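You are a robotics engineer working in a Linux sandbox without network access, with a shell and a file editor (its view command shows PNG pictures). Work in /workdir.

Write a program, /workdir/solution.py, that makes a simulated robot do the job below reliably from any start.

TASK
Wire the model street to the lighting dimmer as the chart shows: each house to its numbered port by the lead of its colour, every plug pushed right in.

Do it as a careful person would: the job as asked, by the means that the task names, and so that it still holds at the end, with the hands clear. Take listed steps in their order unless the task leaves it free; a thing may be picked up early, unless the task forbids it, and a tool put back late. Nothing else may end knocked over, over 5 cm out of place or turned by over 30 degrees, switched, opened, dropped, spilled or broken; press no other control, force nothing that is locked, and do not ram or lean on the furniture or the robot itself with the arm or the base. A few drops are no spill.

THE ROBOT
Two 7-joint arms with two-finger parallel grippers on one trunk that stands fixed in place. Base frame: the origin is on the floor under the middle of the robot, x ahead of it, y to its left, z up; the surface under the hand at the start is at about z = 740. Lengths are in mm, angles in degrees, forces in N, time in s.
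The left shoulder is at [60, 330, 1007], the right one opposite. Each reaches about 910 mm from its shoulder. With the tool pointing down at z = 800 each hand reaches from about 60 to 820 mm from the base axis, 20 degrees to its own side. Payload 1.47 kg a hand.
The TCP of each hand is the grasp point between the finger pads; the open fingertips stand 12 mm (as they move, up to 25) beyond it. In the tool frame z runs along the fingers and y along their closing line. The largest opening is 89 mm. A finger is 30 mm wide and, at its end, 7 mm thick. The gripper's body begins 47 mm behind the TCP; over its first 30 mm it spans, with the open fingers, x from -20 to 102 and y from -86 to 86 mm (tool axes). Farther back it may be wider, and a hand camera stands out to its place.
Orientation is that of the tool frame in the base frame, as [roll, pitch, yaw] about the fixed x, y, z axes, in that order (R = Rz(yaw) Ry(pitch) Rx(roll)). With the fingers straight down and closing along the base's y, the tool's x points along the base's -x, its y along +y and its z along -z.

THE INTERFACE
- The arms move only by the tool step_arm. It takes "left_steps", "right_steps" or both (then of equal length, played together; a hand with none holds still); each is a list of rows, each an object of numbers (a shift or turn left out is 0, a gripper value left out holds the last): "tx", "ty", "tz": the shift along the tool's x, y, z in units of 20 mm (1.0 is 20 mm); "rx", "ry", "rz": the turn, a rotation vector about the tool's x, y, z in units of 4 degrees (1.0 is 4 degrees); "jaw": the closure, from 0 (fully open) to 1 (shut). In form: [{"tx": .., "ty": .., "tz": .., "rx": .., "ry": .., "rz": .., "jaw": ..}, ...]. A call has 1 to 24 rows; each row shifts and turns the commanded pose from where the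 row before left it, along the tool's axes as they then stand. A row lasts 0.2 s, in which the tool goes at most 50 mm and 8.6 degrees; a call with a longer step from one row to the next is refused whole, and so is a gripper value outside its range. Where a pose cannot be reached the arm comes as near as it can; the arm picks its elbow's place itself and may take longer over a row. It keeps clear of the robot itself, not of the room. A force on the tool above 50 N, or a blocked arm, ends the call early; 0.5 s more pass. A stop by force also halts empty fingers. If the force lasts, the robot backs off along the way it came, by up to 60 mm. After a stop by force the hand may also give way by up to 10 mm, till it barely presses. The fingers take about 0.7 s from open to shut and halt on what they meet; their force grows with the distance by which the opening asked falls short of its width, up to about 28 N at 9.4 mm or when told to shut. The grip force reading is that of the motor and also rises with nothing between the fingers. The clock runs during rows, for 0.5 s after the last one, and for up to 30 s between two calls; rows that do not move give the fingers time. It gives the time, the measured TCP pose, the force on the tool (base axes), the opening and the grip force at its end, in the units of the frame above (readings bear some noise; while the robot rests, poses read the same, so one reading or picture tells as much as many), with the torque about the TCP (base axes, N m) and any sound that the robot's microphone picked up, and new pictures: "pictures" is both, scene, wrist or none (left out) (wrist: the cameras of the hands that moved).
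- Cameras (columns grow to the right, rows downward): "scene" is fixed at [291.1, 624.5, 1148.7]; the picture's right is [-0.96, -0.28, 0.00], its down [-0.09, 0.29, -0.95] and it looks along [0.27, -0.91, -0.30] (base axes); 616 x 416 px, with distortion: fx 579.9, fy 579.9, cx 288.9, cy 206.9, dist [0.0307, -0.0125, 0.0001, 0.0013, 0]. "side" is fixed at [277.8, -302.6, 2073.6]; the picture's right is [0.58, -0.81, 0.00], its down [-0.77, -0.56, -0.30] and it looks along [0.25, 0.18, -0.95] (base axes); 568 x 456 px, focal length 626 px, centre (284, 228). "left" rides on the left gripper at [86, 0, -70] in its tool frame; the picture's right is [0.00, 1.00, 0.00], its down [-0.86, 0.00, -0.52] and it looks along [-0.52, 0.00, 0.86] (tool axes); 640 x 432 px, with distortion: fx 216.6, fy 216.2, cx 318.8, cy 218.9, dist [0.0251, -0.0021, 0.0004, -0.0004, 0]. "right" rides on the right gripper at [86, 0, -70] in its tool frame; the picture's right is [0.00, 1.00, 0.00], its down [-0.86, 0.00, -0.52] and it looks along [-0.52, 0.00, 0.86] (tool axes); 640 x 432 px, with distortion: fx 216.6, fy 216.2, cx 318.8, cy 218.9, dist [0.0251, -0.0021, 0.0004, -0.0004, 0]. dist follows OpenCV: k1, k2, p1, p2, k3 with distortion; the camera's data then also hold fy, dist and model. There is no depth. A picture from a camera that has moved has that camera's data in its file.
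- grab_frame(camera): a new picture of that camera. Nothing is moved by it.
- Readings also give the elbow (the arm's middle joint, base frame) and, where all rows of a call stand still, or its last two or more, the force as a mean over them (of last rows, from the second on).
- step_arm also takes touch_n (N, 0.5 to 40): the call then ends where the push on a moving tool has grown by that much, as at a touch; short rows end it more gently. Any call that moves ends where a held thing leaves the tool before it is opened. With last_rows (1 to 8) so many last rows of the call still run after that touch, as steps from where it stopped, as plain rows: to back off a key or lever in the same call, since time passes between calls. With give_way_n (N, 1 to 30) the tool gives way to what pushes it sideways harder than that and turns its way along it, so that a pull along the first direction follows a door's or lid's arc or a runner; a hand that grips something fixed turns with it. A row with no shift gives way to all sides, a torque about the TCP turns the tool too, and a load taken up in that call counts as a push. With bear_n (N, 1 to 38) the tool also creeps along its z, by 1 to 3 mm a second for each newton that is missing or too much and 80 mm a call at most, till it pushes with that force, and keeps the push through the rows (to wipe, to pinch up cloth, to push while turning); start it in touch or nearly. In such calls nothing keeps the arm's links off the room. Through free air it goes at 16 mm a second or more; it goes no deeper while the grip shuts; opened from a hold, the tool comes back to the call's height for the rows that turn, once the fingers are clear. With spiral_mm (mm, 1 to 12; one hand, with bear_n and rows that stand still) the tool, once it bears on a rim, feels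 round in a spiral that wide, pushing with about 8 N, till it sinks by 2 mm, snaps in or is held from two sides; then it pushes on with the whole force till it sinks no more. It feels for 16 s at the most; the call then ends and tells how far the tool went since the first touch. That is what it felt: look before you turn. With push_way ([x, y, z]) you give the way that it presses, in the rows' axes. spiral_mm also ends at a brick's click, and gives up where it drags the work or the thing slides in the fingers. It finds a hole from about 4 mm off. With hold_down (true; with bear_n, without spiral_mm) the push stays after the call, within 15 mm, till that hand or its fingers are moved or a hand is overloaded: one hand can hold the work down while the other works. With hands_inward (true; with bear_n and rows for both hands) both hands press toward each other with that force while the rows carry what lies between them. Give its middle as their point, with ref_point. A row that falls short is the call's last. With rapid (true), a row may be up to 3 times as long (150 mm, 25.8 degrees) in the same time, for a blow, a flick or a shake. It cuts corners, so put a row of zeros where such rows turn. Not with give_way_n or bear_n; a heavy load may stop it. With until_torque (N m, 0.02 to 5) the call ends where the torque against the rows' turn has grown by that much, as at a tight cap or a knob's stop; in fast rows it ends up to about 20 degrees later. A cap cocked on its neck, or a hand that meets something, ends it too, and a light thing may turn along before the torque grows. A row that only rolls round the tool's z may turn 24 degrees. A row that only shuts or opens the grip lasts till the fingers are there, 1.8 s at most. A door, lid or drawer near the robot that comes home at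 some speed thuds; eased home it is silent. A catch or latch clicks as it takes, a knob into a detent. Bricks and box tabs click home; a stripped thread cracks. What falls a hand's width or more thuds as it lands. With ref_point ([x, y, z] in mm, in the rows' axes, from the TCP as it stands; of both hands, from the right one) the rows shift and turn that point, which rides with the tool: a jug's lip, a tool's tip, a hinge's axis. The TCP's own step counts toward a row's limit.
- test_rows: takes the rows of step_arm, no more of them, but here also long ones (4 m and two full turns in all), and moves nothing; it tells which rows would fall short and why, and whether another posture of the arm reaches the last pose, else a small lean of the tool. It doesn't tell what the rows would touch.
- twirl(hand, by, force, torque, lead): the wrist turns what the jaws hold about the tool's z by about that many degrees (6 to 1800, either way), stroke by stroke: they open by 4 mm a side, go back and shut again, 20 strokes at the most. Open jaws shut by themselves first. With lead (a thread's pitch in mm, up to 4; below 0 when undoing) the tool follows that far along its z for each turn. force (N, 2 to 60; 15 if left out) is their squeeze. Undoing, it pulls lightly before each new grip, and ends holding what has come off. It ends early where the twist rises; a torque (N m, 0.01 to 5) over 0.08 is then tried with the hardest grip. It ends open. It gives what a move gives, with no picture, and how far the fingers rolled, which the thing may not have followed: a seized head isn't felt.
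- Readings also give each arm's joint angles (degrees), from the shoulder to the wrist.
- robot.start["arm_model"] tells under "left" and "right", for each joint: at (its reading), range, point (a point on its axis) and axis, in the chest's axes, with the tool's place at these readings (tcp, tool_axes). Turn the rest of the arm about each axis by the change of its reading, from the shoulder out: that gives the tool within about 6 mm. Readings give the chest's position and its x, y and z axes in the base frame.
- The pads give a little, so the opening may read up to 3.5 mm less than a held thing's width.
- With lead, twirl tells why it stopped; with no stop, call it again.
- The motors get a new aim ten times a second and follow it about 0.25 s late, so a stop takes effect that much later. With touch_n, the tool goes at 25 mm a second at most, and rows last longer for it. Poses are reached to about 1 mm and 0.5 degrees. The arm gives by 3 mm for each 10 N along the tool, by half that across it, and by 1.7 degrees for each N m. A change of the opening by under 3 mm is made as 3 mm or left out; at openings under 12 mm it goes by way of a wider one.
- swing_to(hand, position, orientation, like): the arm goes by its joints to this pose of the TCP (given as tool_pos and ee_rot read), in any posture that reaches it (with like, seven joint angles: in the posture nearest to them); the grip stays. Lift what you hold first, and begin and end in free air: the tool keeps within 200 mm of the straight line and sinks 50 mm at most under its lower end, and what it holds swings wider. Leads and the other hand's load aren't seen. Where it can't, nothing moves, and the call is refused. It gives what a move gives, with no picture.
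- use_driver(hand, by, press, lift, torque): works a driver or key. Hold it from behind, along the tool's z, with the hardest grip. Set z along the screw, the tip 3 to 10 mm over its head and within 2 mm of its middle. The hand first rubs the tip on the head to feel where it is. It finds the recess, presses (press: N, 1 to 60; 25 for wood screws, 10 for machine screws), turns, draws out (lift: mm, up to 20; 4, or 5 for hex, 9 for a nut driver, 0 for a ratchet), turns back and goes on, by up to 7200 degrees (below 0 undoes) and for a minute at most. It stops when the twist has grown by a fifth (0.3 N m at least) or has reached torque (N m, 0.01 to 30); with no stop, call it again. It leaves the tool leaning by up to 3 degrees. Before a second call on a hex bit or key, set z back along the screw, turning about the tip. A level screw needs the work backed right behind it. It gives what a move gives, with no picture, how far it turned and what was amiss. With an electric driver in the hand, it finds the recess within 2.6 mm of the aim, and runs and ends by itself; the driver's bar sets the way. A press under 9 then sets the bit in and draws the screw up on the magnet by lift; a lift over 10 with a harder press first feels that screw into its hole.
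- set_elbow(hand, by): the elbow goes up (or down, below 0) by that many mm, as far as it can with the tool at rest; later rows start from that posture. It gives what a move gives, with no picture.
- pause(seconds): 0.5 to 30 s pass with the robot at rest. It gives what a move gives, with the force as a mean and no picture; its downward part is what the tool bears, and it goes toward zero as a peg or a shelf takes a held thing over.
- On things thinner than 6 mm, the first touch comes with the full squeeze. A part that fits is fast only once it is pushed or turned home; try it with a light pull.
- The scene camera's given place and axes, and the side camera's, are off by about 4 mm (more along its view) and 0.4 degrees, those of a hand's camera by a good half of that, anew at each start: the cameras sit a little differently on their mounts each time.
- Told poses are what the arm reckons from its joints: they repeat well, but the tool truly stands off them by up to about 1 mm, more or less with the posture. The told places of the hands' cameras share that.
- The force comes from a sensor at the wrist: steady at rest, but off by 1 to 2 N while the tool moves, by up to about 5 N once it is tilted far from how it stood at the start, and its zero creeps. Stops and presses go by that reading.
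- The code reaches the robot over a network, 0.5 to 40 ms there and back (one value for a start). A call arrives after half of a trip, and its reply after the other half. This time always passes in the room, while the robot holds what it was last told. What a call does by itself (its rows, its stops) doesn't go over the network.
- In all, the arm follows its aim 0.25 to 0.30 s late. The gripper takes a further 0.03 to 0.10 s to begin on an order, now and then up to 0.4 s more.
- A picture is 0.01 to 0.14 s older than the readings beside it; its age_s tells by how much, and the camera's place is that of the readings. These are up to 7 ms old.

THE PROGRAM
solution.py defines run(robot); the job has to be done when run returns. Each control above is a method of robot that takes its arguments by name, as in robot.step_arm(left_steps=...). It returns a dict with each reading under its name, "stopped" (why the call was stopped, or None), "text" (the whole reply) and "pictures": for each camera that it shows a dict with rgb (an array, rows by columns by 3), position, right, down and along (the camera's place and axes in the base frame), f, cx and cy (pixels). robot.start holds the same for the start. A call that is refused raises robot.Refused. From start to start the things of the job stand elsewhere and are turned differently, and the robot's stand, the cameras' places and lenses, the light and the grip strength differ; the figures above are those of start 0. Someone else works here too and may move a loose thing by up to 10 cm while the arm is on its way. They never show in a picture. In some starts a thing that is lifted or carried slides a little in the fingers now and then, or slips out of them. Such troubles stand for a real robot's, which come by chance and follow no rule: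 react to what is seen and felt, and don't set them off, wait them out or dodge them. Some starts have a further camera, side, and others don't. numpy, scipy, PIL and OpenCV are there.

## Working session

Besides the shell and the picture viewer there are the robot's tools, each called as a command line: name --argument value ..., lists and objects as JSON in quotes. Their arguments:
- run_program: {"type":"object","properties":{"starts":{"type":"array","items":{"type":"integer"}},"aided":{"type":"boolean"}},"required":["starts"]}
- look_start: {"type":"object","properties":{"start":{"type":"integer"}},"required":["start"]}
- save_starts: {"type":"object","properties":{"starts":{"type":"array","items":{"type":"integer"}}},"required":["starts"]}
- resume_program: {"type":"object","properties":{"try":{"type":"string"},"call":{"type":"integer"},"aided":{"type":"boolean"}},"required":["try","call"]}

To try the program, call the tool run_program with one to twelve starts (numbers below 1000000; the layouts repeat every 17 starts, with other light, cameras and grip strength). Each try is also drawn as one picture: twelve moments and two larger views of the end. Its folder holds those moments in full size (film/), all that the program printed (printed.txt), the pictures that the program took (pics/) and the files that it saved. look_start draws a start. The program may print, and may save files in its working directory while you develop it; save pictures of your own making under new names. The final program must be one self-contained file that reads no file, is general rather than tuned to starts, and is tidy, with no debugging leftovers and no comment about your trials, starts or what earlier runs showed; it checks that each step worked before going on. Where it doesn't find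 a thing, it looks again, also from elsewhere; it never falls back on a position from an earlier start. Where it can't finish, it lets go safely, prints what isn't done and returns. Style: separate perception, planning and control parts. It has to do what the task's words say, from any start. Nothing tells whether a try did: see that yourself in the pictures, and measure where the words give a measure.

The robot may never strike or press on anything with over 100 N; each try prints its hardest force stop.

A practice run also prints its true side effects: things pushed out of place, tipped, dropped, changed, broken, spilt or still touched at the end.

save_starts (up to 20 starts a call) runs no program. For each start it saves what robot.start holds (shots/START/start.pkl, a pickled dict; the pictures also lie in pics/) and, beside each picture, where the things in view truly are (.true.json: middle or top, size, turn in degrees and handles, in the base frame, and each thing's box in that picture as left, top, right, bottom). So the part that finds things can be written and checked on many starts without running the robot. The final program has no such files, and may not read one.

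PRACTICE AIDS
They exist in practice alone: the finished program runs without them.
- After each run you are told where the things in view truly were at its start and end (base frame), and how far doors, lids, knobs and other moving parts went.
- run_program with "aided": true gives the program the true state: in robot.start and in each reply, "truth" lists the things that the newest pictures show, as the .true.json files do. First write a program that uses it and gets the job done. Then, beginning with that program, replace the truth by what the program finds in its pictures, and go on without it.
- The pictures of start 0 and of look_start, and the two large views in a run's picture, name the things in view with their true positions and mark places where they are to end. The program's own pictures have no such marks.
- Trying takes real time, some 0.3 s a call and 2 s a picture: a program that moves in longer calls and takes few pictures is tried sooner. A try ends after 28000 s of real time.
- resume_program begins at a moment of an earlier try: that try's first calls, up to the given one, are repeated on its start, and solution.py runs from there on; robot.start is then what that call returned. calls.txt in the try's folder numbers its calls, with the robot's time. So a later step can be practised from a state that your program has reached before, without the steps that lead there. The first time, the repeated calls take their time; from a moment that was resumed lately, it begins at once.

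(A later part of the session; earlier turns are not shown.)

```bash
cd /workdir && sed -n 900,1400p solution.py
```

```text
        for plug in plugs:
            back = BODY_BACK if plug.centre[2] <= LYING_Z else BOOT_END
            self.blocks.append((Socket(plug.centre, plug.heading), (back, -5, -6), (BODY_FRONT, 5, 5)))
        for row in rows:
            right = -np.linalg.norm(row[0].centre - row[-1].centre) - 45
            self.blocks += [(row[0], (0, right, -99), (200, 45, 30)),      # the box
                            (row[0], (27, right, -99), (200, 45, 92)),     # what may stand on it
                            (row[0], (100, -999, -99), (200, 999, 330))]   # the boards behind

    def with_plugs(self, plugs):
        return Room(self.wall, self.rows, plugs)

    @property
    def sockets(self):
        return [socket for row in self.rows for socket in row]

    @property
    def inward(self):
        return unit(np.mean([socket.inward for socket in self.sockets], 0))

    @property
    def middle(self):
        return middle_of(self.sockets)

    @property
    def area(self):
        """The low and high corner of the part of the table where the leads lie."""
        front = max(socket.centre[0] for socket in self.sockets)
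        return np.array([front - 290, self.wall]), np.array([front, self.sockets[0].centre[1] + 140])

    def standoff(self, points):
        """How far points lie in front of the faces."""
        return np.min([(row[0].centre - points) @ row[0].inward for row in self.rows], 0)

    def clearance(self, tcp, tool, opening):
        """The gripper's distance from the nearest obstacle, for many places at once."""
        points = tcp[..., None, :] + gripper_points(opening) @ np.swapaxes(tool, -1, -2)
        nearest = points[..., 1] - self.wall
        for socket, low, high in self.blocks:
            local = (points - socket.centre) @ np.array([socket.inward, socket.left, UP]).T
            beyond = np.maximum(low - local, local - high)
            distance = np.linalg.norm(np.maximum(beyond, 0), axis=-1) + np.minimum(beyond.max(-1), 0)
            nearest = np.minimum(nearest, distance)
        return nearest.min(-1)

    def clearance_at(self, poses, opening):
        poses = np.asarray(poses)
        return self.clearance(poses[..., :3], orientation(poses), opening)


# ---- Ways for the arm -----------------------------------------------------------------

TRAVEL_Z, RISEN_Z, CARRY_Z = TABLE_Z + 205, TABLE_Z + 160, TABLE_Z + 90


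def at_height(pose, z):
    return shifted(pose, (z - pose[2]) * UP)


@dataclass
class Plan:
    """A route of poses for the hand; for plugging in, also where and how."""
    route: list
    cost: float = 0.0
    socket: Socket = None
    lean: float = 0.0
    turn: float = 0.0


@dataclass
class Way:
    number: int
    cost: float
    turn: float         # to the route's first pose in a straight move, turning by this much,
    swing: np.ndarray   # or, if this is not None, by swinging along this track of postures


def plan_ways(arm, room, joints, start, plans):
    """The safe ways to the first pose of some plans, which all begin alike; the best for any of them first."""
    first, steps = plans[0].route[0], 16
    postures = arm.postures(first)
    if not len(postures):
        return []
    short = wrap(first[3] - start[3])
    turns = np.array([short, short - np.copysign(360, short)])
    straight = np.array([np.linspace(make_pose(start[:3], first[3] - turn, *start[4:]), first, steps)
                         for turn in turns])
    tracks, misses = arm.follow(np.tile(joints, (2, 1)), straight)
    tracks = np.vstack([tracks, arm.swing_tracks(joints, postures, steps)])
    tcp, tool = arm.forward(tracks[:, 2::2].reshape(-1, 7))[:2]
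    clearance = room.clearance(tcp, tool, FULL_OPENING).reshape(len(tracks), -1).min(1)
    least = min(0, room.clearance_at(start, FULL_OPENING) - 5)  # a tight place may always be left
    safe = (arm.worst_strain(tracks, room.wall) < Arm.UNSAFE) & (clearance > least)

    def onward(plan):
        path = densify(plan.route, stride=70, turn=20)
        track, missed = arm.follow(tracks[:, -1], np.tile(path, (len(tracks), 1, 1)))
        return plan.cost + arm.strain(track, room.wall).max(1) + (missed / 4) ** 2

    costs = 0.4 * arm.strain(tracks[:, 2:], room.wall).max(1) + lack(clearance, 15, 4)
    costs += np.min([onward(plan) for plan in plans], 0)
    costs += np.concatenate([np.abs(turns) / 300 + (misses / 4) ** 2, 1.2 + np.abs(postures - joints).max(1) / 300])
    return [Way(i, costs[i], turns[i % 2], tracks[i] if i >= 2 else None) for i in costs.argsort() if safe[i]]


# ---- Grasps ---------------------------------------------------------------------------

WORK_OPENING = 24.0

# Stations at which a lead can be pinched, and how wide it is there. The first two suit plugging in.
PINCHES = {-8: 12, -13: 12, -21: 12, 3: 12, 15: 12, 29: 3.5, -33: 7, -45: 4, -58: 4, -71: 4, -84: 4, -97: 4}


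@dataclass
class Grasp:
    pose: np.ndarray
    opening: float            # on the way down
    width: float              # of what the fingers should find
    cost: float
    firm: bool = False        # good for pushing the plug home; else only for moving it to a better place
    by_touch: bool = True     # go down till the fingertips rest on something
    lifts: bool = True        # holds the plug off the table
    escape: float = 0.0       # how far to slide it along its length first, out from under other cords
    shut_to: float = 0.0      # the opening asked of the fingers as they grip

    @property
    def kind(self):
        return self.width, self.by_touch


@dataclass
class Choice:
    """A plug to deal with, as a survey shows it, and the room with the other plugs in it."""
    end: LeadEnd
    room: Room
    grasp: Grasp
    close_up: LeadEnd = None


def escape_for(station, covered, firm):
    """The slide that frees a plug pinched at this station from the cords over it, and a cost."""
    ahead, behind = covered[covered > station], covered[covered < station]
    if len(ahead):
        return ahead.min() - PIN_TIP - 10, 0.5 + 2 * (ahead.min() < BODY_BACK)
    return (behind.max() + 40, 1.5) if len(behind) and not firm else (0.0, 0.0)


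def side_grasps(end):
    """The lead between the fingers, which lean to keep off a face or stay high to clear cords."""
    covered, reach = end.covered_stations(), (-FINGER_HALF_WIDTH - 2, FINGER_HALF_WIDTH + 2)
    for (station, width), spare in itertools.product(PINCHES.items(), (12, 6)):
        if station < BOOT_END and station - FINGER_HALF_WIDTH < end.last_station:
            continue
        centre, heading, opening = end.point(station), end.heading(station), width + spare
        over = end.cord_length(centre, heading, reach, (0, width / 2 + 1))
        beside = end.cord_length(centre, heading, reach, (width / 2 + 1, opening / 2 + FINGER_THICKNESS + 1))
        on_body = width == 2 * BODY_RADIUS
        for lean, raised in [(lean, 0) for lean in range(-25, 26, 5) if on_body or not lean] + [(0, 4.6)] * on_body:
            tipping = np.radians(abs(lean))
            depth = (centre[2] - TABLE_Z - raised - (width / 2 + FINGER_THICKNESS) * np.sin(tipping)) / np.cos(tipping)
            pose = backed_off(make_pose(centre, heading, 0, lean), fingertip_depth(width) - depth)
            deep = not raised and (depth > 1.2 or not on_body)
            firm = deep and station in (-8, -13) and over + beside < 4
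            escape, cost = escape_for(station, covered, firm)
            cost += over / 1.5 + (2.5 + beside / 20 if raised else beside / 1.5)
            cost += abs(station + 8) / 30 + 0.3 * (spare < 12) + (lean / 15) ** 2
            if abs(lean) <= 10 or spare < 12:
                yield Grasp(pose, opening, width, cost, firm, not raised, deep, escape, width - 3 if raised else 0)


def end_grasps(end):
    """The body pinched lengthwise from above, which gets at a plug that lies right along a face."""
    plug, middle, length = end.plug, (BODY_BACK + BODY_FRONT) / 2, BODY_FRONT - BODY_BACK
    clutter = end.cord_length(plug.point(middle), plug.heading, (-25, 25), (0, 8)) / 3
    for side, askew, pitch, overlap in itertools.product((-90, 90), (0, -8, 8), (0, 12), (9, 5, 2)):
        pose = make_pose(plug.point(middle) + 3.3 * UP, wrap(plug.heading + side + askew), pitch)
        pose = shifted(pose, orientation(pose) @ [FINGER_HALF_WIDTH - overlap, 0, -fingertip_depth(length)])
        cost = 3 + clutter + (9 - overlap) / 3 + abs(askew) / 5 + pitch / 24
        yield Grasp(pose, length + 7, length, cost, lifts=False, shut_to=length - 4)


def plug_grasps(end):
    return [*side_grasps(end), *end_grasps(end)]


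def cord_grasps(view, colour, area, anchors):
    """Pinches of a lead anywhere on its cord, best far from where it is plugged in."""
    z = TABLE_Z + fingertip_depth(2 * CORD_RADIUS)
    return [Grasp(at_height(make_pose(point, heading), z), 20, 2 * CORD_RADIUS,
                  cost + sum(lack(np.linalg.norm(point - anchor.centre), 280, 60) for anchor in anchors))
            for point, heading, cost in cord_stretches(view, colour, area)]


def choose_grasp(grasps, room, tried, heading=None):
    """The best grasp (near a heading) that has room and is unlike those tried in vain; or None."""
    grasps = [grasp for grasp in grasps if heading is None or abs(wrap(grasp.pose[3] - heading)) < 35]
    for grasp in grasps:
        gaps = [np.abs(wrap(other.pose - grasp.pose)).max() for other in tried if other.kind == grasp.kind]
        grasp.cost += 3 * sum(gap < 9 for gap in gaps)
        if not grasp.firm:
            grasp.cost += 6 + 1.5 * max(0, sum(gap < 70 for gap in gaps) - 1)
    best = None
    for grasp in sorted(grasps, key=lambda grasp: grasp.cost):
        if best is not None and grasp.cost >= best.cost:
            break
        clearance = room.clearance_at([backed_off(grasp.pose, d) for d in (0, 12, 25, 40, 70)], grasp.opening).min()
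        grasp.cost += lack(clearance, 9, 4)
        if grasp.escape and room.clearance_at(escaped(grasp.pose, grasp), grasp.width) < 4:
            grasp.escape, grasp.cost = 0.0, grasp.cost + 3
        if clearance > 2.5 and (best is None or grasp.cost < best.cost):
            best = grasp
    return best


def escaped(pose, grasp):
    return shifted(pose, grasp.escape * direction(grasp.pose[3]))


def viewpoint_above(grasp, room):
    """A pose that has the camera as low and as nearly straight over a grasp as there is room for."""
    tips, heading = backed_off(grasp.pose, -fingertip_depth(grasp.width))[:3], grasp.pose[3]
    offers = np.array(list(itertools.product((66, 44, 22, 0, -30), (70, 95, 125, 155))))
    poses = [make_pose(tips + ahead * direction(heading) + (up + 25) * UP, heading) for ahead, up in offers]
    return poses[np.argmin(lack(room.clearance_at(poses, WORK_OPENING), 14, 3) + offers @ [-1 / 30, 1 / 60])]


def shift_to_free_spot(choice, plug, anchors, tried, dragged=False, trailing=False):
    """The shift that brings a plug clear of cords, faces and other plugs, within reach of its anchors.

    The spot has to look free from afar and from close by, as cords also hang in the air.
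    A dragged plug should meet nothing on the way, and one that trails on its cord cannot be pushed.
    """
    room, shifts = choice.room, table_grid((-132, -132), (133, 133), 0, 6).reshape(-1, 3)
    spots, (low, high) = plug.centre * [1, 1, 0] + LYING_Z * UP + shifts, room.area

    def clutter(centres, along, across):
        patch = strip(0, plug.heading, np.arange(*along, 2.0), np.arange(-across, across + 1, 2.0)).reshape(-1, 3)
        return np.max([end.view.sample(end.clutter, centres[:, None] + patch, outside=unseen).sum(1)
                       for end, unseen in ((choice.end, 0.1), (choice.close_up, 0.0)) if end], 0)

    def crowding(centres, wanted):
        cost = 0
        for other in room.plugs:
            gaps = np.linalg.norm((centres[:, None] - other.point([-15, 0, 12, 25]))[..., :2], axis=2).min(1)
            cost = cost + lack(gaps, wanted + 0.6 * (other.centre[2] - LYING_Z), 6)
        return cost

    distance, standoff = np.linalg.norm(shifts, axis=1), room.standoff(spots)
    cost = distance / 40 + lack(distance, 15, 8) + crowding(spots, 36)
    cost += clutter(spots, (-30, 28), 20) / 5 + clutter(spots, (-38, 36), 28) / 40
    cost += lack(standoff, 70, 25) + lack(standoff, 36, 3) + lack(-standoff, -200, 10)
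    cost += lack(spots[:, 1], low[1] + 150, 15) + lack(-spots[:, 1], 110 - high[1], 15)
    cost += sum(lack(-np.linalg.norm(spots - anchor.centre, axis=1), -330, 15) for anchor in anchors)
    cost += sum(lack(np.linalg.norm(spots[:, :2] - grasp.pose[:2], axis=1), 45, 20) for grasp in tried)
    if dragged:
        way = [spots - part * shifts for part in (0.2, 0.4, 0.6, 0.8)]
        cost += distance / 60 + sum(clutter(centres, (-24, 24), 10) / 15 + crowding(centres, 20) for centres in way)
    if trailing:
        cost += lack(-shifts @ plug.axis, -10, 10)
    return shifts[cost.argmin()]


# ---- Carrying and plugging in ---------------------------------------------------------

# A hold is where the plug's middle lies in the tool frame, as x and z.
USUAL_HOLD = np.array([-8.0, 19.5])
SHOULDER_HOLD = np.array([BODY_BACK - FINGER_HALF_WIDTH, 18.0])
PIN_LENGTH = PIN_TIP - BODY_FRONT


def pin_in_tool(hold):
    return np.array([hold[0] - PIN_TIP, 0, hold[1]])


def plugging_pose(socket, hold, lean, depth):
    """The pose that puts the held plug straight before a socket, its tip so deep in it."""
    pose = make_pose(socket.centre + depth * socket.inward, socket.heading, 0, lean)
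    return shifted(pose, -orientation(pose) @ pin_in_tool(hold))


def clear_of_faces(pose, room):
    return shifted(pose, min(0, room.standoff(pose[:3]) - 65) * room.inward)


def lifting_poses(grasp_pose, room):
    """Up from a grasp, to upright at the height for carrying and clear of the faces."""
    lifted = backed_off(grasp_pose, 40)
    return [lifted, at_height(clear_of_faces(make_pose(lifted[:3], lifted[3]), room), CARRY_Z)]


def rising_poses(pose, room):
    """Up from the work with empty fingers, without turning."""
    lifted, clear = lifting_poses(pose, room)
    return [lifted, make_pose([*clear[:2], RISEN_Z], *pose[3:])]


def staging_pose(socket, lean, heading):
    """Where a carried plug arrives before its socket; heading tells which way round it turned."""
    pose = at_height(plugging_pose(socket, USUAL_HOLD, lean, -70), CARRY_Z - 12)
    pose[3] = heading + wrap(pose[3] - heading)
    return pose


def sliding_poses(pose, grasp, shift):
    """A short way for what the fingers pinch: out from under other cords first, then over them if it may lift."""
    start = escaped(shifted(pose, 1.3 * UP), grasp)
    hop = 16 * grasp.lifts * UP
    return [start, shifted(start, hop), shifted(start, hop + shift), shifted(start, shift + hop / 4)]


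def drawing_poses(pose, room):
    """High up with a pinched cord, so that its loose end comes out from wherever it is, and over the open table."""
    top = at_height(pose, RISEN_Z - 10)
    return [top, shifted(top, min(0, room.standoff(top[:3]) - 200) * room.inward)]


def sliding_plan(grasp, shift, room):
    poses = sliding_poses(grasp.pose, grasp, shift)
    return Plan([grasp.pose, *poses, *rising_poses(poses[-1], room)])


def plugging_plans(grasp, socket, room):
    """Each way of bringing a grasped plug to a socket.

    Plugs that still lie close under the socket would be harder to get at afterwards, which counts against it.
    """
    in_the_way = sum(lack(np.linalg.norm((plug.centre - socket.centre + 20 * socket.inward)[:2]), 110, 45)
                     for plug in room.plugs if plug.centre[2] <= LYING_Z)
    short, lifted = wrap(socket.heading - grasp.pose[3]), lifting_poses(escaped(grasp.pose, grasp), room)[1]
    for lean, turn in itertools.product((0, 10, -10, -20), (short, short - np.copysign(360, short))):
        stage = staging_pose(socket, lean, grasp.pose[3] + turn)
        home = make_pose(plugging_pose(socket, USUAL_HOLD, lean, PIN_LENGTH + 10)[:3], *stage[3:])
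        cost = in_the_way + np.linalg.norm((stage - grasp.pose)[:3]) / 200 + (turn / 180) ** 2 + abs(lean) / 15
        yield Plan([grasp.pose, lifted, stage, home, *rising_poses(home, room)], cost, socket, lean, turn)


# ======================================================================================
# Control
# ======================================================================================

def make_row(shift, turn=(0, 0, 0)):
    """A row for step_arm from a shift and a rotation vector in the tool frame."""
    return dict(zip(("tx", "ty", "tz", "rx", "ry", "rz"), map(float, [*np.divide(shift, 20), *np.divide(turn, 4)])))


def closure(opening):
    return float(np.clip(1 - opening / FULL_OPENING, 0, 1))


class Hand:
    """One arm with its gripper and camera."""

    def __init__(self, robot, side):
        self.robot, self.side, self.state = robot, side, robot.start
        self.wall = -np.inf  # the y that the arm has to stay left of
        self.arm = Arm(robot.start, side)
        self.mount, self.white = CAMERA_MOUNT, np.ones(3)
        self.height_error = 0.0  # how much too high the arm tells its tool to be, going by the table
        self.heard = ""

    def reading(self, name):
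        return np.array(self.state[f"{self.side}_{name}"], float)

    @property
    def axes(self):
        return Rotation.from_euler("xyz", self.reading("ee_rot"), degrees=True).as_matrix()

    @property
    def pose(self):
        return pose_from_axes(self.reading("tool_pos") - self.height_error * UP, self.axes)

    @property
    def joints(self):
        return self.reading("joint angles")

    @property
    def opening(self):
        return float(self.reading("opening"))

    def run_rows(self, rows, **options):
        """Play the rows; tells whether they were stopped early."""
        for first in range(0, len(rows), 24):
            self.state = self.robot.step_arm(**{f"{self.side}_steps": rows[first:first + 24]}, **options)
            self.heard += str(self.state.get("heard", ""))
            if self.state["stopped"]:
                return True
        return False

    def path(self, waypoints, stride, turn=7.5):
        """Poses from where the hand is through the waypoints."""
        start = self.pose
        start[3] = waypoints[0][3] + wrap(start[3] - waypoints[0][3])
        return densify([start, *waypoints], stride, turn)

    def strain_on(self, waypoints):
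        """The arm's worst strain on a straight way through the poses."""
        track, miss = self.arm.follow(self.joints[None], self.path(waypoints, 45, 20)[None])
        return self.arm.worst_strain(track[0], self.wall) + min(miss[0] / 4, 15) ** 2

    def move(self, *waypoints, **manner):
        """Go through the poses, if the arm has room for that; tells whether the move was stopped early."""
        if self.strain_on(waypoints) >= Arm.UNSAFE:
            raise Trouble("the arm has no room for this move")
        return self.go_through(waypoints, **manner)

    def go_through(self, waypoints, stride=45.0, opening=None, settle=1, **options):
        poses = self.path(waypoints, stride)
        axes = orientation(poses[:-1])
        shifts = np.einsum("nij,ni->nj", axes, np.diff(poses[:, :3], axis=0))
        turns = Rotation.from_matrix(axes.transpose(0, 2, 1) @ orientation(poses[1:])).as_rotvec(degrees=True)
        rows = [make_row(shift, turn) for shift, turn in zip(shifts, turns)]
        if opening is not None:
            rows[0]["jaw"] = closure(opening)
        return self.run_rows(rows + [{}] * settle, **options)

    def set_opening(self, opening):
        self.run_rows([{"jaw": closure(opening)}])

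    def swing(self, goal, track):
        """Go to a pose by the joints, along a track of postures; tells whether the robot found a way."""
        stops = np.array(self.arm.stops_on(track))
        for pose, joints in zip([*self.arm.poses(stops)[:-1], shifted(goal, self.height_error * UP)], stops):
            angles = Rotation.from_matrix(orientation(pose)).as_euler("xyz", degrees=True)
            try:
                self.state = self.robot.swing_to(hand=self.side, position=pose[:3].tolist(),
                                                 orientation=angles.tolist(), like=joints.tolist())
            except self.robot.Refused:
                return False
            if self.state["stopped"]:
                break
        return True

    def picture(self):
        """A new picture, with the TCP, the tool's axes and the opening at which it is taken."""
        image = self.robot.grab_frame(camera=self.side)["pictures"][self.side]
        return image, self.pose[:3], self.axes, self.opening

    def view(self, picture):
        return View(*picture, self.mount, self.white)

    def look(self):
        return self.view(self.picture())


def set_out(hand, room, plans):
    """Go through free air to the first pose of some plans, in a posture that suits one of them. Gives the cost."""
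    goal, refused = plans[0].route[0], []
    while len(refused) < 10:
        start = hand.pose
        ways = [way for way in plan_ways(hand.arm, room, hand.joints, start, plans) if way.number not in refused]
        if not ways:
            break
        if ways[0].swing is None:
            start[3] = goal[3] - ways[0].turn
            hand.move(*np.linspace(start, goal, 4)[1:])
        elif not hand.swing(goal, ways[0].swing):
            refused.append(ways[0].number)
            continue
        if hand.state["stopped"] or np.linalg.norm((hand.pose - goal)[:3]) > 15:
            raise Trouble("the arm did not get to where it should")
        return ways[0].cost
    raise Trouble("the arm found no way")


def travel(hand, room, *route, later=()):
    """Go through free air along a route of poses, in a posture that suits all of it and the later poses."""
    set_out(hand, room, [Plan([*route, *later])])
    if len(route) > 1 and hand.move(*route[1:]):
        raise Trouble("the arm met something on its way")


def rise(hand, room):
    """Draw back along the fingers and go up to the height for travelling, minding any pull on them."""
    def go_up(*first):
        """Straight up, unless turning or going aside on the way is much easier on the arm."""
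        top = rising_poses(hand.pose, room)[1]
        changes = np.array([(0, aside, 0, turn, 0, 0) for aside in (0, 70) for turn in (0, 30, -30, 60, -60)])
        costs = [hand.strain_on([*first, top + change]) + 3 * change.any() + np.abs(change).sum() / 30
                 for change in changes]
        return not hand.go_through([*first, top + changes[np.argmin(costs)]], stride=20, touch_n=6, settle=0)

    if hand.pose[2] > RISEN_Z - 5 or go_up(*[backed_off(hand.pose, 40)] * int(hand.pose[2] < CARRY_Z)):
        return
    for twist in (0, 120, -120, -120, 120, 120):
        # A cord hangs on a finger: go the way it pulls till it is slack, and unwind it.
        pull = unit(hand.reading("wrist_force") * [1, 1, 0] + 1e-6)
        slack = make_pose(hand.pose[:3] + 35 * pull, hand.pose[3])
        slack = at_height(clear_of_faces(slack, room), max(slack[2] - 50, CARRY_Z - 20))
        unwinding = [slack, slack + [0, 0, 0, twist, 0, 0]]
        if hand.strain_on(unwinding) < Arm.UNSAFE:
            hand.move(*unwinding, touch_n=10, opening=WORK_OPENING)
            if go_up():
                return
    raise Stuck("a cord is caught on the fingers")


def feel_table(hand, room, spot):
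    """Touch the table at a bare spot. Gives how much higher than expected the fingertips find it."""
    resting = make_pose(spot + fingertip_depth(hand.opening) * UP)
    travel(hand, room, at_height(resting, TRAVEL_Z), shifted(resting, 22 * UP), later=[resting])
    touched = hand.move(shifted(resting, -12 * UP), stride=2, touch_n=3)
```

```bash
cd /workdir && sed -n 1400,1890p solution.py
```

```text
    touched = hand.move(shifted(resting, -12 * UP), stride=2, touch_n=3)
    error = hand.pose[2] - resting[2]
    rise(hand, room)
    if not touched:
        raise Trouble("the table was not felt")
    return error


def holds_plug(hand):
    """Whether the fingers are shut on a plug's body and nothing else."""
    return abs(hand.opening - 2 * BODY_RADIUS + 0.5) < 1.8


def check_hold(hand):
    if not holds_plug(hand):
        raise Trouble("the plug has slipped from the fingers")


def grip(hand, grasp):
    """From above a grasp, feel down to it and shut the fingers. Tells whether they got all the way down."""
    above = backed_off(grasp.pose, (hand.pose - grasp.pose)[2] / -orientation(grasp.pose)[2, 2])
    if hand.move(above, backed_off(grasp.pose, 40), backed_off(grasp.pose, 16), stride=25, opening=grasp.opening):
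        raise Trouble("the fingers met something above the plug")
    hand.move(backed_off(grasp.pose, -3 * grasp.by_touch), stride=2, touch_n=3)
    shortfall = (grasp.pose - hand.pose)[:3] @ hand.axes[:, 2]
    if shortfall > (6 if grasp.by_touch and grasp.width > 2 * CORD_RADIUS else 3):
        raise Trouble("the fingers landed on something")
    # On a leaning hand the lower fingertip rises as it shuts.
    sinking = (grasp.opening - grasp.width) / 2 * np.tan(np.radians(abs(grasp.pose[5])))
    hand.run_rows([{"tz": sinking / 20}, {"jaw": closure(grasp.shut_to)}, {}])
    if not (holds_plug(hand) or max(1, grasp.width - 7) < hand.opening < grasp.width + 3):
        raise Trouble("the fingers do not hold what they should")
    return shortfall < 2.5


def carry(hand, *waypoints):
    """Move a held plug, stopping as soon as its cord pulls."""
    stopped = hand.move(*waypoints, stride=20, touch_n=8)
    if stopped:
        hand.run_rows([{}] * 3)
    check_hold(hand)
    if stopped:
        raise Trouble("the cord has caught on something")


def slide(hand, grasp, shift):
    hand.move(*sliding_poses(hand.pose, grasp, shift), stride=8, touch_n=8)


def draw_out(hand, room):
    """Pull a lead out by its pinched cord, as far as it comes freely, and lower it again."""
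    hand.move(*drawing_poses(hand.pose, room), stride=20, touch_n=6)
    hand.move(at_height(hand.pose, TABLE_Z + 50), stride=20, touch_n=10)


def lay_down(hand, shift):
    """Lower the held plug to the table, this far from where it is, and stop as it touches."""
    down = at_height(make_pose(hand.pose[:3] + shift, hand.pose[3]), TABLE_Z + fingertip_depth(hand.opening) - 3)
    over = at_height(down, max(hand.pose[2], down[2] + 25))
    if not hand.move(over, at_height(down, down[2] + 18), stride=20, touch_n=10):
        hand.move(down, stride=2.5, touch_n=3)


class Plugging:
    """One plug being pushed into one socket, by feel. Begin it with the hand touching nothing."""

    def __init__(self, hand, socket, hold, lean):
        self.hand, self.socket, self.hold, self.lean = hand, socket, hold, lean
        self.rest_force = hand.reading("wrist_force")
        self.veer = 0.35 * UP  # shift across for each mm pushed that makes up for the way the arm bends
        hand.heard = ""

    def pose(self, depth):
        return plugging_pose(self.socket, self.hold, self.lean, depth)

    @property
    def tip(self):
        return self.hand.pose[:3] + self.hand.axes @ pin_in_tool(self.hold)

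    @property
    def depth(self):
        return (self.tip - self.socket.centre) @ self.socket.inward

    @property
    def force(self):
        return self.hand.reading("wrist_force") - self.rest_force

    @property
    def push(self):
        return -self.force @ self.socket.inward

    @property
    def snapped(self):
        return "snap" in self.hand.heard

    def find_hole(self):
        """Bring the pin into the socket's mouth, feeling round for it if it meets the rim."""
        self.hand.move(self.pose(-6), self.pose(10), stride=3, touch_n=5)
        for reach in (3, 6):
            if self.depth < 4 and holds_plug(self.hand):
                way = (self.socket.inward @ self.hand.axes).tolist()
                self.hand.run_rows([{}] * 3, bear_n=8, spiral_mm=reach, push_way=way)
        check_hold(self.hand)
        if self.depth < 4:
            raise Trouble("the pin did not find the hole")

    def step(self, wanted_push):
        """One step toward a push, giving way to side forces and keeping the plug straight."""
        hand, socket = self.hand, self.socket
        advance = np.clip(0.4 * (wanted_push - self.push), -6, 2.5)
        giving = (np.clip(0.15 * self.force @ socket.left, -1, 1) * socket.left
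                  + np.clip(0.2 * self.force[2], -1.5, 1.5) * UP)
        self.veer = np.clip(self.veer + 0.06 * max(advance, 0) * giving, -0.6, 0.6)
        shift = advance * (socket.inward + self.veer) + giving
        turn = 0.7 * Rotation.from_matrix(hand.axes.T @ orientation(self.pose(0))).as_rotvec(degrees=True)
        hand.run_rows([make_row(shift @ hand.axes, np.clip(turn, -2, 2))], ref_point=pin_in_tool(self.hold).tolist())

    def press(self, most):
        """Push till the plug snaps in, slides in the fingers or takes the most force; then ease off.

        After the snap it is pushed on firmly against its stop. Tells whether it is home.
        """
        for _ in range(12):
            if self.snapped or self.push > most or self.depth > PIN_LENGTH + 2.5:
                break
            self.step(most + 4)
        bottomed = self.hold is SHOULDER_HOLD and self.push > 25 and abs(self.depth - PIN_LENGTH) < 2.7
        firm, stop = np.clip(self.push + 9, 22, most), self.depth + 3.5
        for _ in range(6):
            if self.snapped and self.push < firm and self.depth < stop:
                self.step(firm + 5)
        for _ in range(6):
            if self.push > 3:
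                self.step(0)
        return self.snapped or bottomed

    def press_on_shoulder(self):
        """Push a plug that is part way in by the back of its body, where it cannot slide."""
        self.hand.set_opening(20)
        self.hold = SHOULDER_HOLD
        if self.hand.move(self.pose(3), stride=5, touch_n=6):
            return False
        self.hand.set_opening(2 * BOOT_RADII[1] + 1.5)
        self.hand.move(self.pose(PIN_LENGTH + 4), stride=2, touch_n=5)
        return self.press(38)


# ======================================================================================
# The job
# ======================================================================================

MOST_ROUNDS, MOST_CHECKS = 45, 10
STUDY_PLACES = ((535, -160, 0), (490, -60, 12), (500, -260, -12), (470, -160, 24), (560, -110, -6), (440, -210, 6))
INSPECTION_SHIFTS = ((12, 0), (4, 22), (4, -22))
SURVEY_SHIFTS = ((0, 0), (-50, 0), (0, 130), (0, -110), (60, 0))


@dataclass
class Connection:
    colour: str
    socket: Socket
    name: str
    filled: bool = False  # a plug is in the socket,
    home: bool = False    # and pushed right in,
    firmed: bool = False  # which a second push has borne out


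class Job:
    def __init__(self, robot):
        self.robot = robot
        self.hand = Hand(robot, "right")
        shoulder = self.hand.arm.points[0]
        self.hand.wall = min(shoulder[1] - 160, self.hand.pose[1] - 80)  # a cautious guess till the sockets are found
        self.room = Room(self.hand.wall)
        self.connections = []
        self.loose = []  # the plugs on the table, as last seen
        self.tried = []  # grasps that did not get a plug in
        self.checks = 0  # how often the sockets have been inspected
        self.aim_errors = []  # where seated plugs were felt to be, from where their sockets were seen

    def empty(self, colour=None):
        return [c for c in self.connections if not c.filled and colour in (None, c.colour)]

    def seated_plugs(self, colour=None):
        return [c.socket.plug(c.colour) for c in self.connections if c.filled and colour in (None, c.colour)]

    def look_from(self, pose):
        travel(self.hand, self.room, pose)
        return self.hand.look()

    # ---- Before the wiring ----

    def park_other_hand(self):
        other = Hand(self.robot, "left")
        other.state = self.hand.state
        try:
            travel(other, Room(other.wall), make_pose([270, 330, 1220], 35))
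        finally:
            self.hand.state = other.state

    def find_sockets(self, place, pictures):
        """Add two pictures of the table from above a place, and find both rows of sockets in them all."""
        hand = self.hand
        hand.set_opening(FULL_OPENING)
        for pose in (make_pose([*place, TABLE_Z + 220], 0, 12), make_pose([*place, TABLE_Z + 170], 0, 28)):
            travel(hand, self.room, pose)
            pictures.append(hand.picture())
        hand.mount, hand.white = calibrate_mount([hand.view(picture) for picture in pictures]), np.ones(3)
        views = [hand.view(picture) for picture in pictures]
        rows = find_socket_rows(views)
        if not rows:
            raise Trouble("the sockets were not found")
        hand.wall = rows[-1][-1].centre[1] - 150
        self.room = Room(hand.wall, rows)
        hand.white = table_white(views[0], self.room.sockets)

    def read_wiring(self, aside, pictures):
        """Read the labels from close by and the chart from above, and note which plug goes where."""
        hand = self.hand
        for row in self.room.rows:
            close = make_pose(middle_of(row) + aside * row[0].left - 56 * row[0].inward + 80 * UP, row[0].heading, 28)
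            above = at_height(close, TRAVEL_Z)
            travel(hand, self.room, above, close, later=[above])
            pictures.append(hand.picture())
            hand.move(above, settle=0)
        views = [hand.view(picture) for picture in pictures]
        self.room = Room(hand.wall, [refine_row(row, views) for row in self.room.rows])
        texts = read_chart(self.look_from(make_pose(self.room.middle + [10, 4 * aside, 275 - 2 * aside], 0, 42)))
        wiring = texts and find_wiring(texts, self.room.rows, views)
        if not wiring:
            raise Trouble("the chart could not be read")
        self.connections = [Connection(colour, socket, f"the {colour} lead's plug in its {place}")
                            for colour, ends in wiring.items() for socket, place in zip(ends, ("house", "port"))]

    def level(self):
        """Feel the table at two spots and reckon all heights from the lower touch, as the other may be on a cord."""
        self.hand.set_opening(WORK_OPENING)
        view = self.survey(0)
        spots = [barest_spot(view, around(self.room.middle + [-135, aside, 0], 60)) for aside in (60, -60)]
        self.hand.height_error = min(feel_table(self.hand, self.room, spot) for spot in spots)
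        for socket in self.room.sockets:
            socket.centre = socket.centre - self.hand.height_error * UP

    def prepare(self):
        """Make room, find the sockets, read the chart and feel the table, from new places till all is clear."""
        pictures = []
        for *place, aside in STUDY_PLACES:
            try:
                self.park_other_hand()
                self.find_sockets(place, pictures)
                self.read_wiring(aside, pictures)
                self.level()
                return
            except (Trouble, self.robot.Refused) as trouble:
                print(f"Trying again: {trouble}.")
        raise Stuck("the wiring could not be made out")

    # ---- Choosing a plug ----

    def survey(self, turn):
        """A view of the table, from another place at each turn."""
        ahead, aside = SURVEY_SHIFTS[turn % len(SURVEY_SHIFTS)]
        return self.look_from(at_height(make_pose(self.room.middle + [ahead - 128, aside, 0]), TRAVEL_Z + 5))

    def choose_plug(self, view):
        """The plug to take next: those near the faces before cords cover them, and one lead after the other.

        A very awkward grasp is taken only after pulling the plug out by its cord has been tried.
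        """
        self.loose = [plug for colour in LEAD_COLOURS if self.empty(colour)
                      for plug in find_lying(view, colour, self.room.area, self.seated_plugs(colour),
                                             len(self.empty(colour)), self.loose)]
        best, least = None, np.inf
        for plug in sorted(self.loose, key=lambda plug: self.room.standoff(plug.centre)):
            setbacks = sum(np.linalg.norm((grasp.pose[:3] - plug.centre)[:2]) < 20 for grasp in self.tried)
            cost = min(self.room.standoff(plug.centre), 120) / 8 + 5 * len(self.empty(plug.colour))
            cost += 2 * setbacks + min(4, lack(plug.quality, 0.8, 0.15))
            if cost < least and setbacks < 5:
                end = LeadEnd(view, plug)
                room = self.room.with_plugs(self.seated_plugs() + [other for other in self.loose if other is not plug])
                grasp = choose_grasp(plug_grasps(end), room, self.tried)
                if grasp and grasp.cost < 17 + 5 * self.checks and cost + 0.4 * grasp.cost < least:
                    best, least = Choice(end, room, grasp), cost + 0.4 * grasp.cost
        return best

    def find_plug(self, first):
        """Survey the table from one place after the other till there is a plug to take."""
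        for turn in range(first, first + len(SURVEY_SHIFTS)):
            choice = self.choose_plug(self.survey(turn))
            if choice:
                return choice
        return None

    def free_lead(self, colour, turn):
        """Bring out a plug that can't be seen or got at, by its cord."""
        hand, anchors, room = self.hand, self.seated_plugs(colour), self.room.with_plugs(self.seated_plugs())
        grasp = choose_grasp(cord_grasps(self.survey(turn), colour, room.area, anchors), room, self.tried)
        if grasp:
            self.go_above(grasp, [Plan([grasp.pose, *drawing_poses(grasp.pose, room)])], room)
            nearby = cord_grasps(hand.look(), colour, around(grasp.pose, 25), anchors)
            grasp = choose_grasp(nearby, room, self.tried, grasp.pose[3])
        if not grasp:
            raise Trouble(f"the {colour} cord lies free nowhere")
        self.tried.append(grasp)
        grip(hand, grasp)
        draw_out(hand, room)

    # ---- One plug ----

    def free_spot(self, choice, plug, **manner):
        return shift_to_free_spot(choice, plug, self.seated_plugs(plug.colour), self.tried, **manner)

    def sliding_shift(self, choice, plug, grasp):
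        freed = Plug(plug.colour, escaped(make_pose(plug.centre), grasp)[:3], plug.heading)
        return self.free_spot(choice, freed, dragged=not grasp.lifts, trailing=grasp.width == 2 * CORD_RADIUS)

    def plans(self, choice, plug, grasp):
        if grasp.firm:
            return [plan for c in self.empty(plug.colour) for plan in plugging_plans(grasp, c.socket, choice.room)]
        return [sliding_plan(grasp, self.sliding_shift(choice, plug, grasp), choice.room)]

    def go_above(self, grasp, plans, room):
        """Go to see a grasp from close by, in a posture that suits the easiest of the plans. Gives its cost."""
        viewpoint = viewpoint_above(grasp, room)
        lead_in = [at_height(viewpoint, TRAVEL_Z), viewpoint]
        cost = set_out(self.hand, self.room, [Plan(lead_in + plan.route, plan.cost) for plan in plans])
        if self.hand.move(viewpoint, settle=2):
            raise Trouble("the arm met something on its way")
        return cost

    def look_closely(self, plug):
        """The plug as it lies now, seen from above its grasp."""
        view = self.hand.look()
        found = find_lying(view, plug.colour, around(plug.centre, 20), self.seated_plugs(plug.colour), 2, [plug])
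        if not found:
            raise Trouble(f"the {plug.colour} plug is no longer where it was")
        return LeadEnd(view, min(found, key=lambda other: np.linalg.norm(other.point(10) - plug.point(10))))

    def approach(self, choice):
        """Go to the chosen plug and settle on a grasp from close by. Gives the plug, the grasp and a plan.

        If that grasp needs the hand turned or the arm in another posture, go at it a second time.
        """
        hand, plug, grasp = self.hand, choice.end.plug, choice.grasp
        plans = self.plans(choice, plug, grasp)
        for again in (False, True):
            expected, heading = self.go_above(grasp, plans, choice.room), grasp.pose[3]
            end = choice.close_up = self.look_closely(plug)
            plug, grasp = end.plug, choose_grasp(plug_grasps(end), choice.room, self.tried, heading if again else None)
            if grasp is None:
                raise Trouble(f"there is no room to grasp the {plug.colour} plug")
            plans = self.plans(choice, plug, grasp)
            costs = [hand.strain_on(plan.route) + plan.cost for plan in plans]
            if abs(wrap(grasp.pose[3] - heading)) < 35 and min(costs) < (Arm.UNSAFE if again else expected + 6):
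                return plug, grasp, plans[np.argmin(costs)]
            rise(hand, self.room)
        raise Trouble(f"the arm has no room to move the {plug.colour} plug")

    def felt_socket(self, connection):
        error = np.clip(np.median(self.aim_errors, 0), -3, 3) if self.aim_errors else 0
        return Socket(connection.socket.centre + error, connection.socket.heading)

    def plug_in(self, plan, hold):
        """Carry the lifted plug to its socket and push it home."""
        connection = next(c for c in self.connections if c.socket is plan.socket)
        hand, socket, lean = self.hand, self.felt_socket(connection), plan.lean
        stage = staging_pose(socket, lean, hand.pose[3] + plan.turn)
        carry(hand, hand.pose, stage, make_pose(plugging_pose(socket, hold, lean, -20)[:3], *stage[3:]))
        plugging = Plugging(hand, socket, hold, lean)
        try:
            plugging.find_hole()
        except Trouble:
            hand.move(shifted(hand.pose, -45 * socket.inward), stride=5, touch_n=8)
            raise
        connection.filled = True
        connection.home = plugging.press(30)
        if connection.home:
            self.aim_errors.append(plugging.tip - PIN_LENGTH * socket.inward - connection.socket.centre)
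        else:
            connection.home = plugging.press_on_shoulder()

    def take_and_plug_in(self, choice, plug, grasp, plan):
        """With the plug gripped firmly: plug it in, or else lay it down again."""
        hand = self.hand
        x, _, z = (plug.centre - hand.pose[:3]) @ hand.axes
        try:
            freed = escaped(shifted(hand.pose, UP), grasp)
            carry(hand, freed, *lifting_poses(freed, self.room))
            self.plug_in(plan, np.array([x, z]))
        except Trouble:
            if holds_plug(hand):
                held = Plug(plug.colour, hand.pose[:3] + hand.axes @ [x, 0, z], hand.pose[3])
                lay_down(hand, self.free_spot(choice, held))
            raise

    def handle(self, choice):
        """Plug one plug in, or else leave it where it is easier to take."""
        hand, grasp, wanted = self.hand, choice.grasp, len(self.empty())
        try:
            plug, grasp, plan = self.approach(choice)
            if grip(hand, grasp) and grasp.firm and holds_plug(hand):
                self.take_and_plug_in(choice, plug, grasp, plan)
            else:
                slide(hand, grasp, self.sliding_shift(choice, plug, grasp))
        finally:
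            if len(self.empty()) == wanted:
                self.tried.append(grasp)
            hand.set_opening(max(grasp.opening, 18))

    # ---- The whole ----

    def inspect(self):
        """Look down on both rows and note which sockets have their plugs, and which of these are home."""
        ahead, aside = INSPECTION_SHIFTS[self.checks % len(INSPECTION_SHIFTS)]
        self.checks += 1
        for row in self.room.rows:
            above = middle_of(row) + ahead * row[0].inward + aside * row[0].left + 135 * UP
            view = self.look_from(make_pose(above, row[0].heading - 15))
            in_row = [c for c in self.connections if any(c.socket is socket for socket in row)]
            fits = [(c, *fit_seated(view, c.colour, c.socket)) for c in in_row]
            usual_gap = np.clip(np.median([gap * connection.home for connection, _, gap in fits]), -2.5, 2.5)
            for connection, plug, gap in fits:
                connection.filled = plug.quality > 0.45 and gap < PIN_LENGTH
                connection.home &= connection.filled and (gap < usual_gap + 2.2 or connection.firmed)

    def push_home(self, connection):
        """Push a plug that is only part way into its socket."""
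        socket = self.felt_socket(connection)
        behind = plugging_pose(socket, SHOULDER_HOLD, 0, -2)
        self.hand.set_opening(WORK_OPENING)
        travel(self.hand, self.room, at_height(behind, TRAVEL_Z), at_height(behind, CARRY_Z + 10),
               later=[behind, *rising_poses(behind, self.room)])
        if self.hand.move(behind, stride=4, touch_n=5):
            raise Trouble("the fingers landed on something")
        connection.home = connection.firmed = Plugging(self.hand, socket, SHOULDER_HOLD, 0).press_on_shoulder()

    def set_right(self, lacking, turn):
        """Push home a plug that is part way in, or else go after one that is lacking and was not found."""
        part_way = [c for c in self.connections if c.filled and not c.home]
        try:
            if part_way:
                self.push_home(part_way[turn % len(part_way)])
            elif lacking:
                self.free_lead(lacking[turn % len(lacking)].colour, turn)
        finally:
            self.hand.set_opening(WORK_OPENING)

    def wire(self):
        """Deal with one plug after the other till a look at the sockets shows all of them home."""
        setbacks = 0
        for _ in range(MOST_ROUNDS):
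            try:
                choice = self.find_plug(setbacks // 2) if self.empty() else None
                if choice:
                    self.handle(choice)
                    setbacks = 0
                else:
                    lacking = self.empty()
                    self.inspect()
                    if all(c.home for c in self.connections) or self.checks > MOST_CHECKS:
                        return
                    self.set_right([c for c in lacking if not c.filled], self.checks - 1)
            except (Trouble, self.robot.Refused) as trouble:
                print(f"Trying again: {trouble}.")
                setbacks += 1
            rise(self.hand, self.room)

    def withdraw(self):
        travel(self.hand, self.room, make_pose(self.room.middle + [-130, 0, 200]))


def run(robot):
    job = Job(robot)
    try:
        job.prepare()
        job.wire()
        job.withdraw()
    except (Trouble, Stuck, robot.Refused) as trouble:
        print(f"Giving up: {trouble}.")
        job.hand.set_opening(max(job.hand.opening, WORK_OPENING))
    if not job.connections:
        print("Not done: none of the wiring.")
    for connection in job.connections:
        if not connection.home:
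            print(f"Not done: {connection.name}.")
```

```bash
cd /workdir && cp solution.py sol_v038_final.py && md5sum solution.py
```

```text
596bcfdc7a400ced16c1c1d9fc0271b9  solution.py
```

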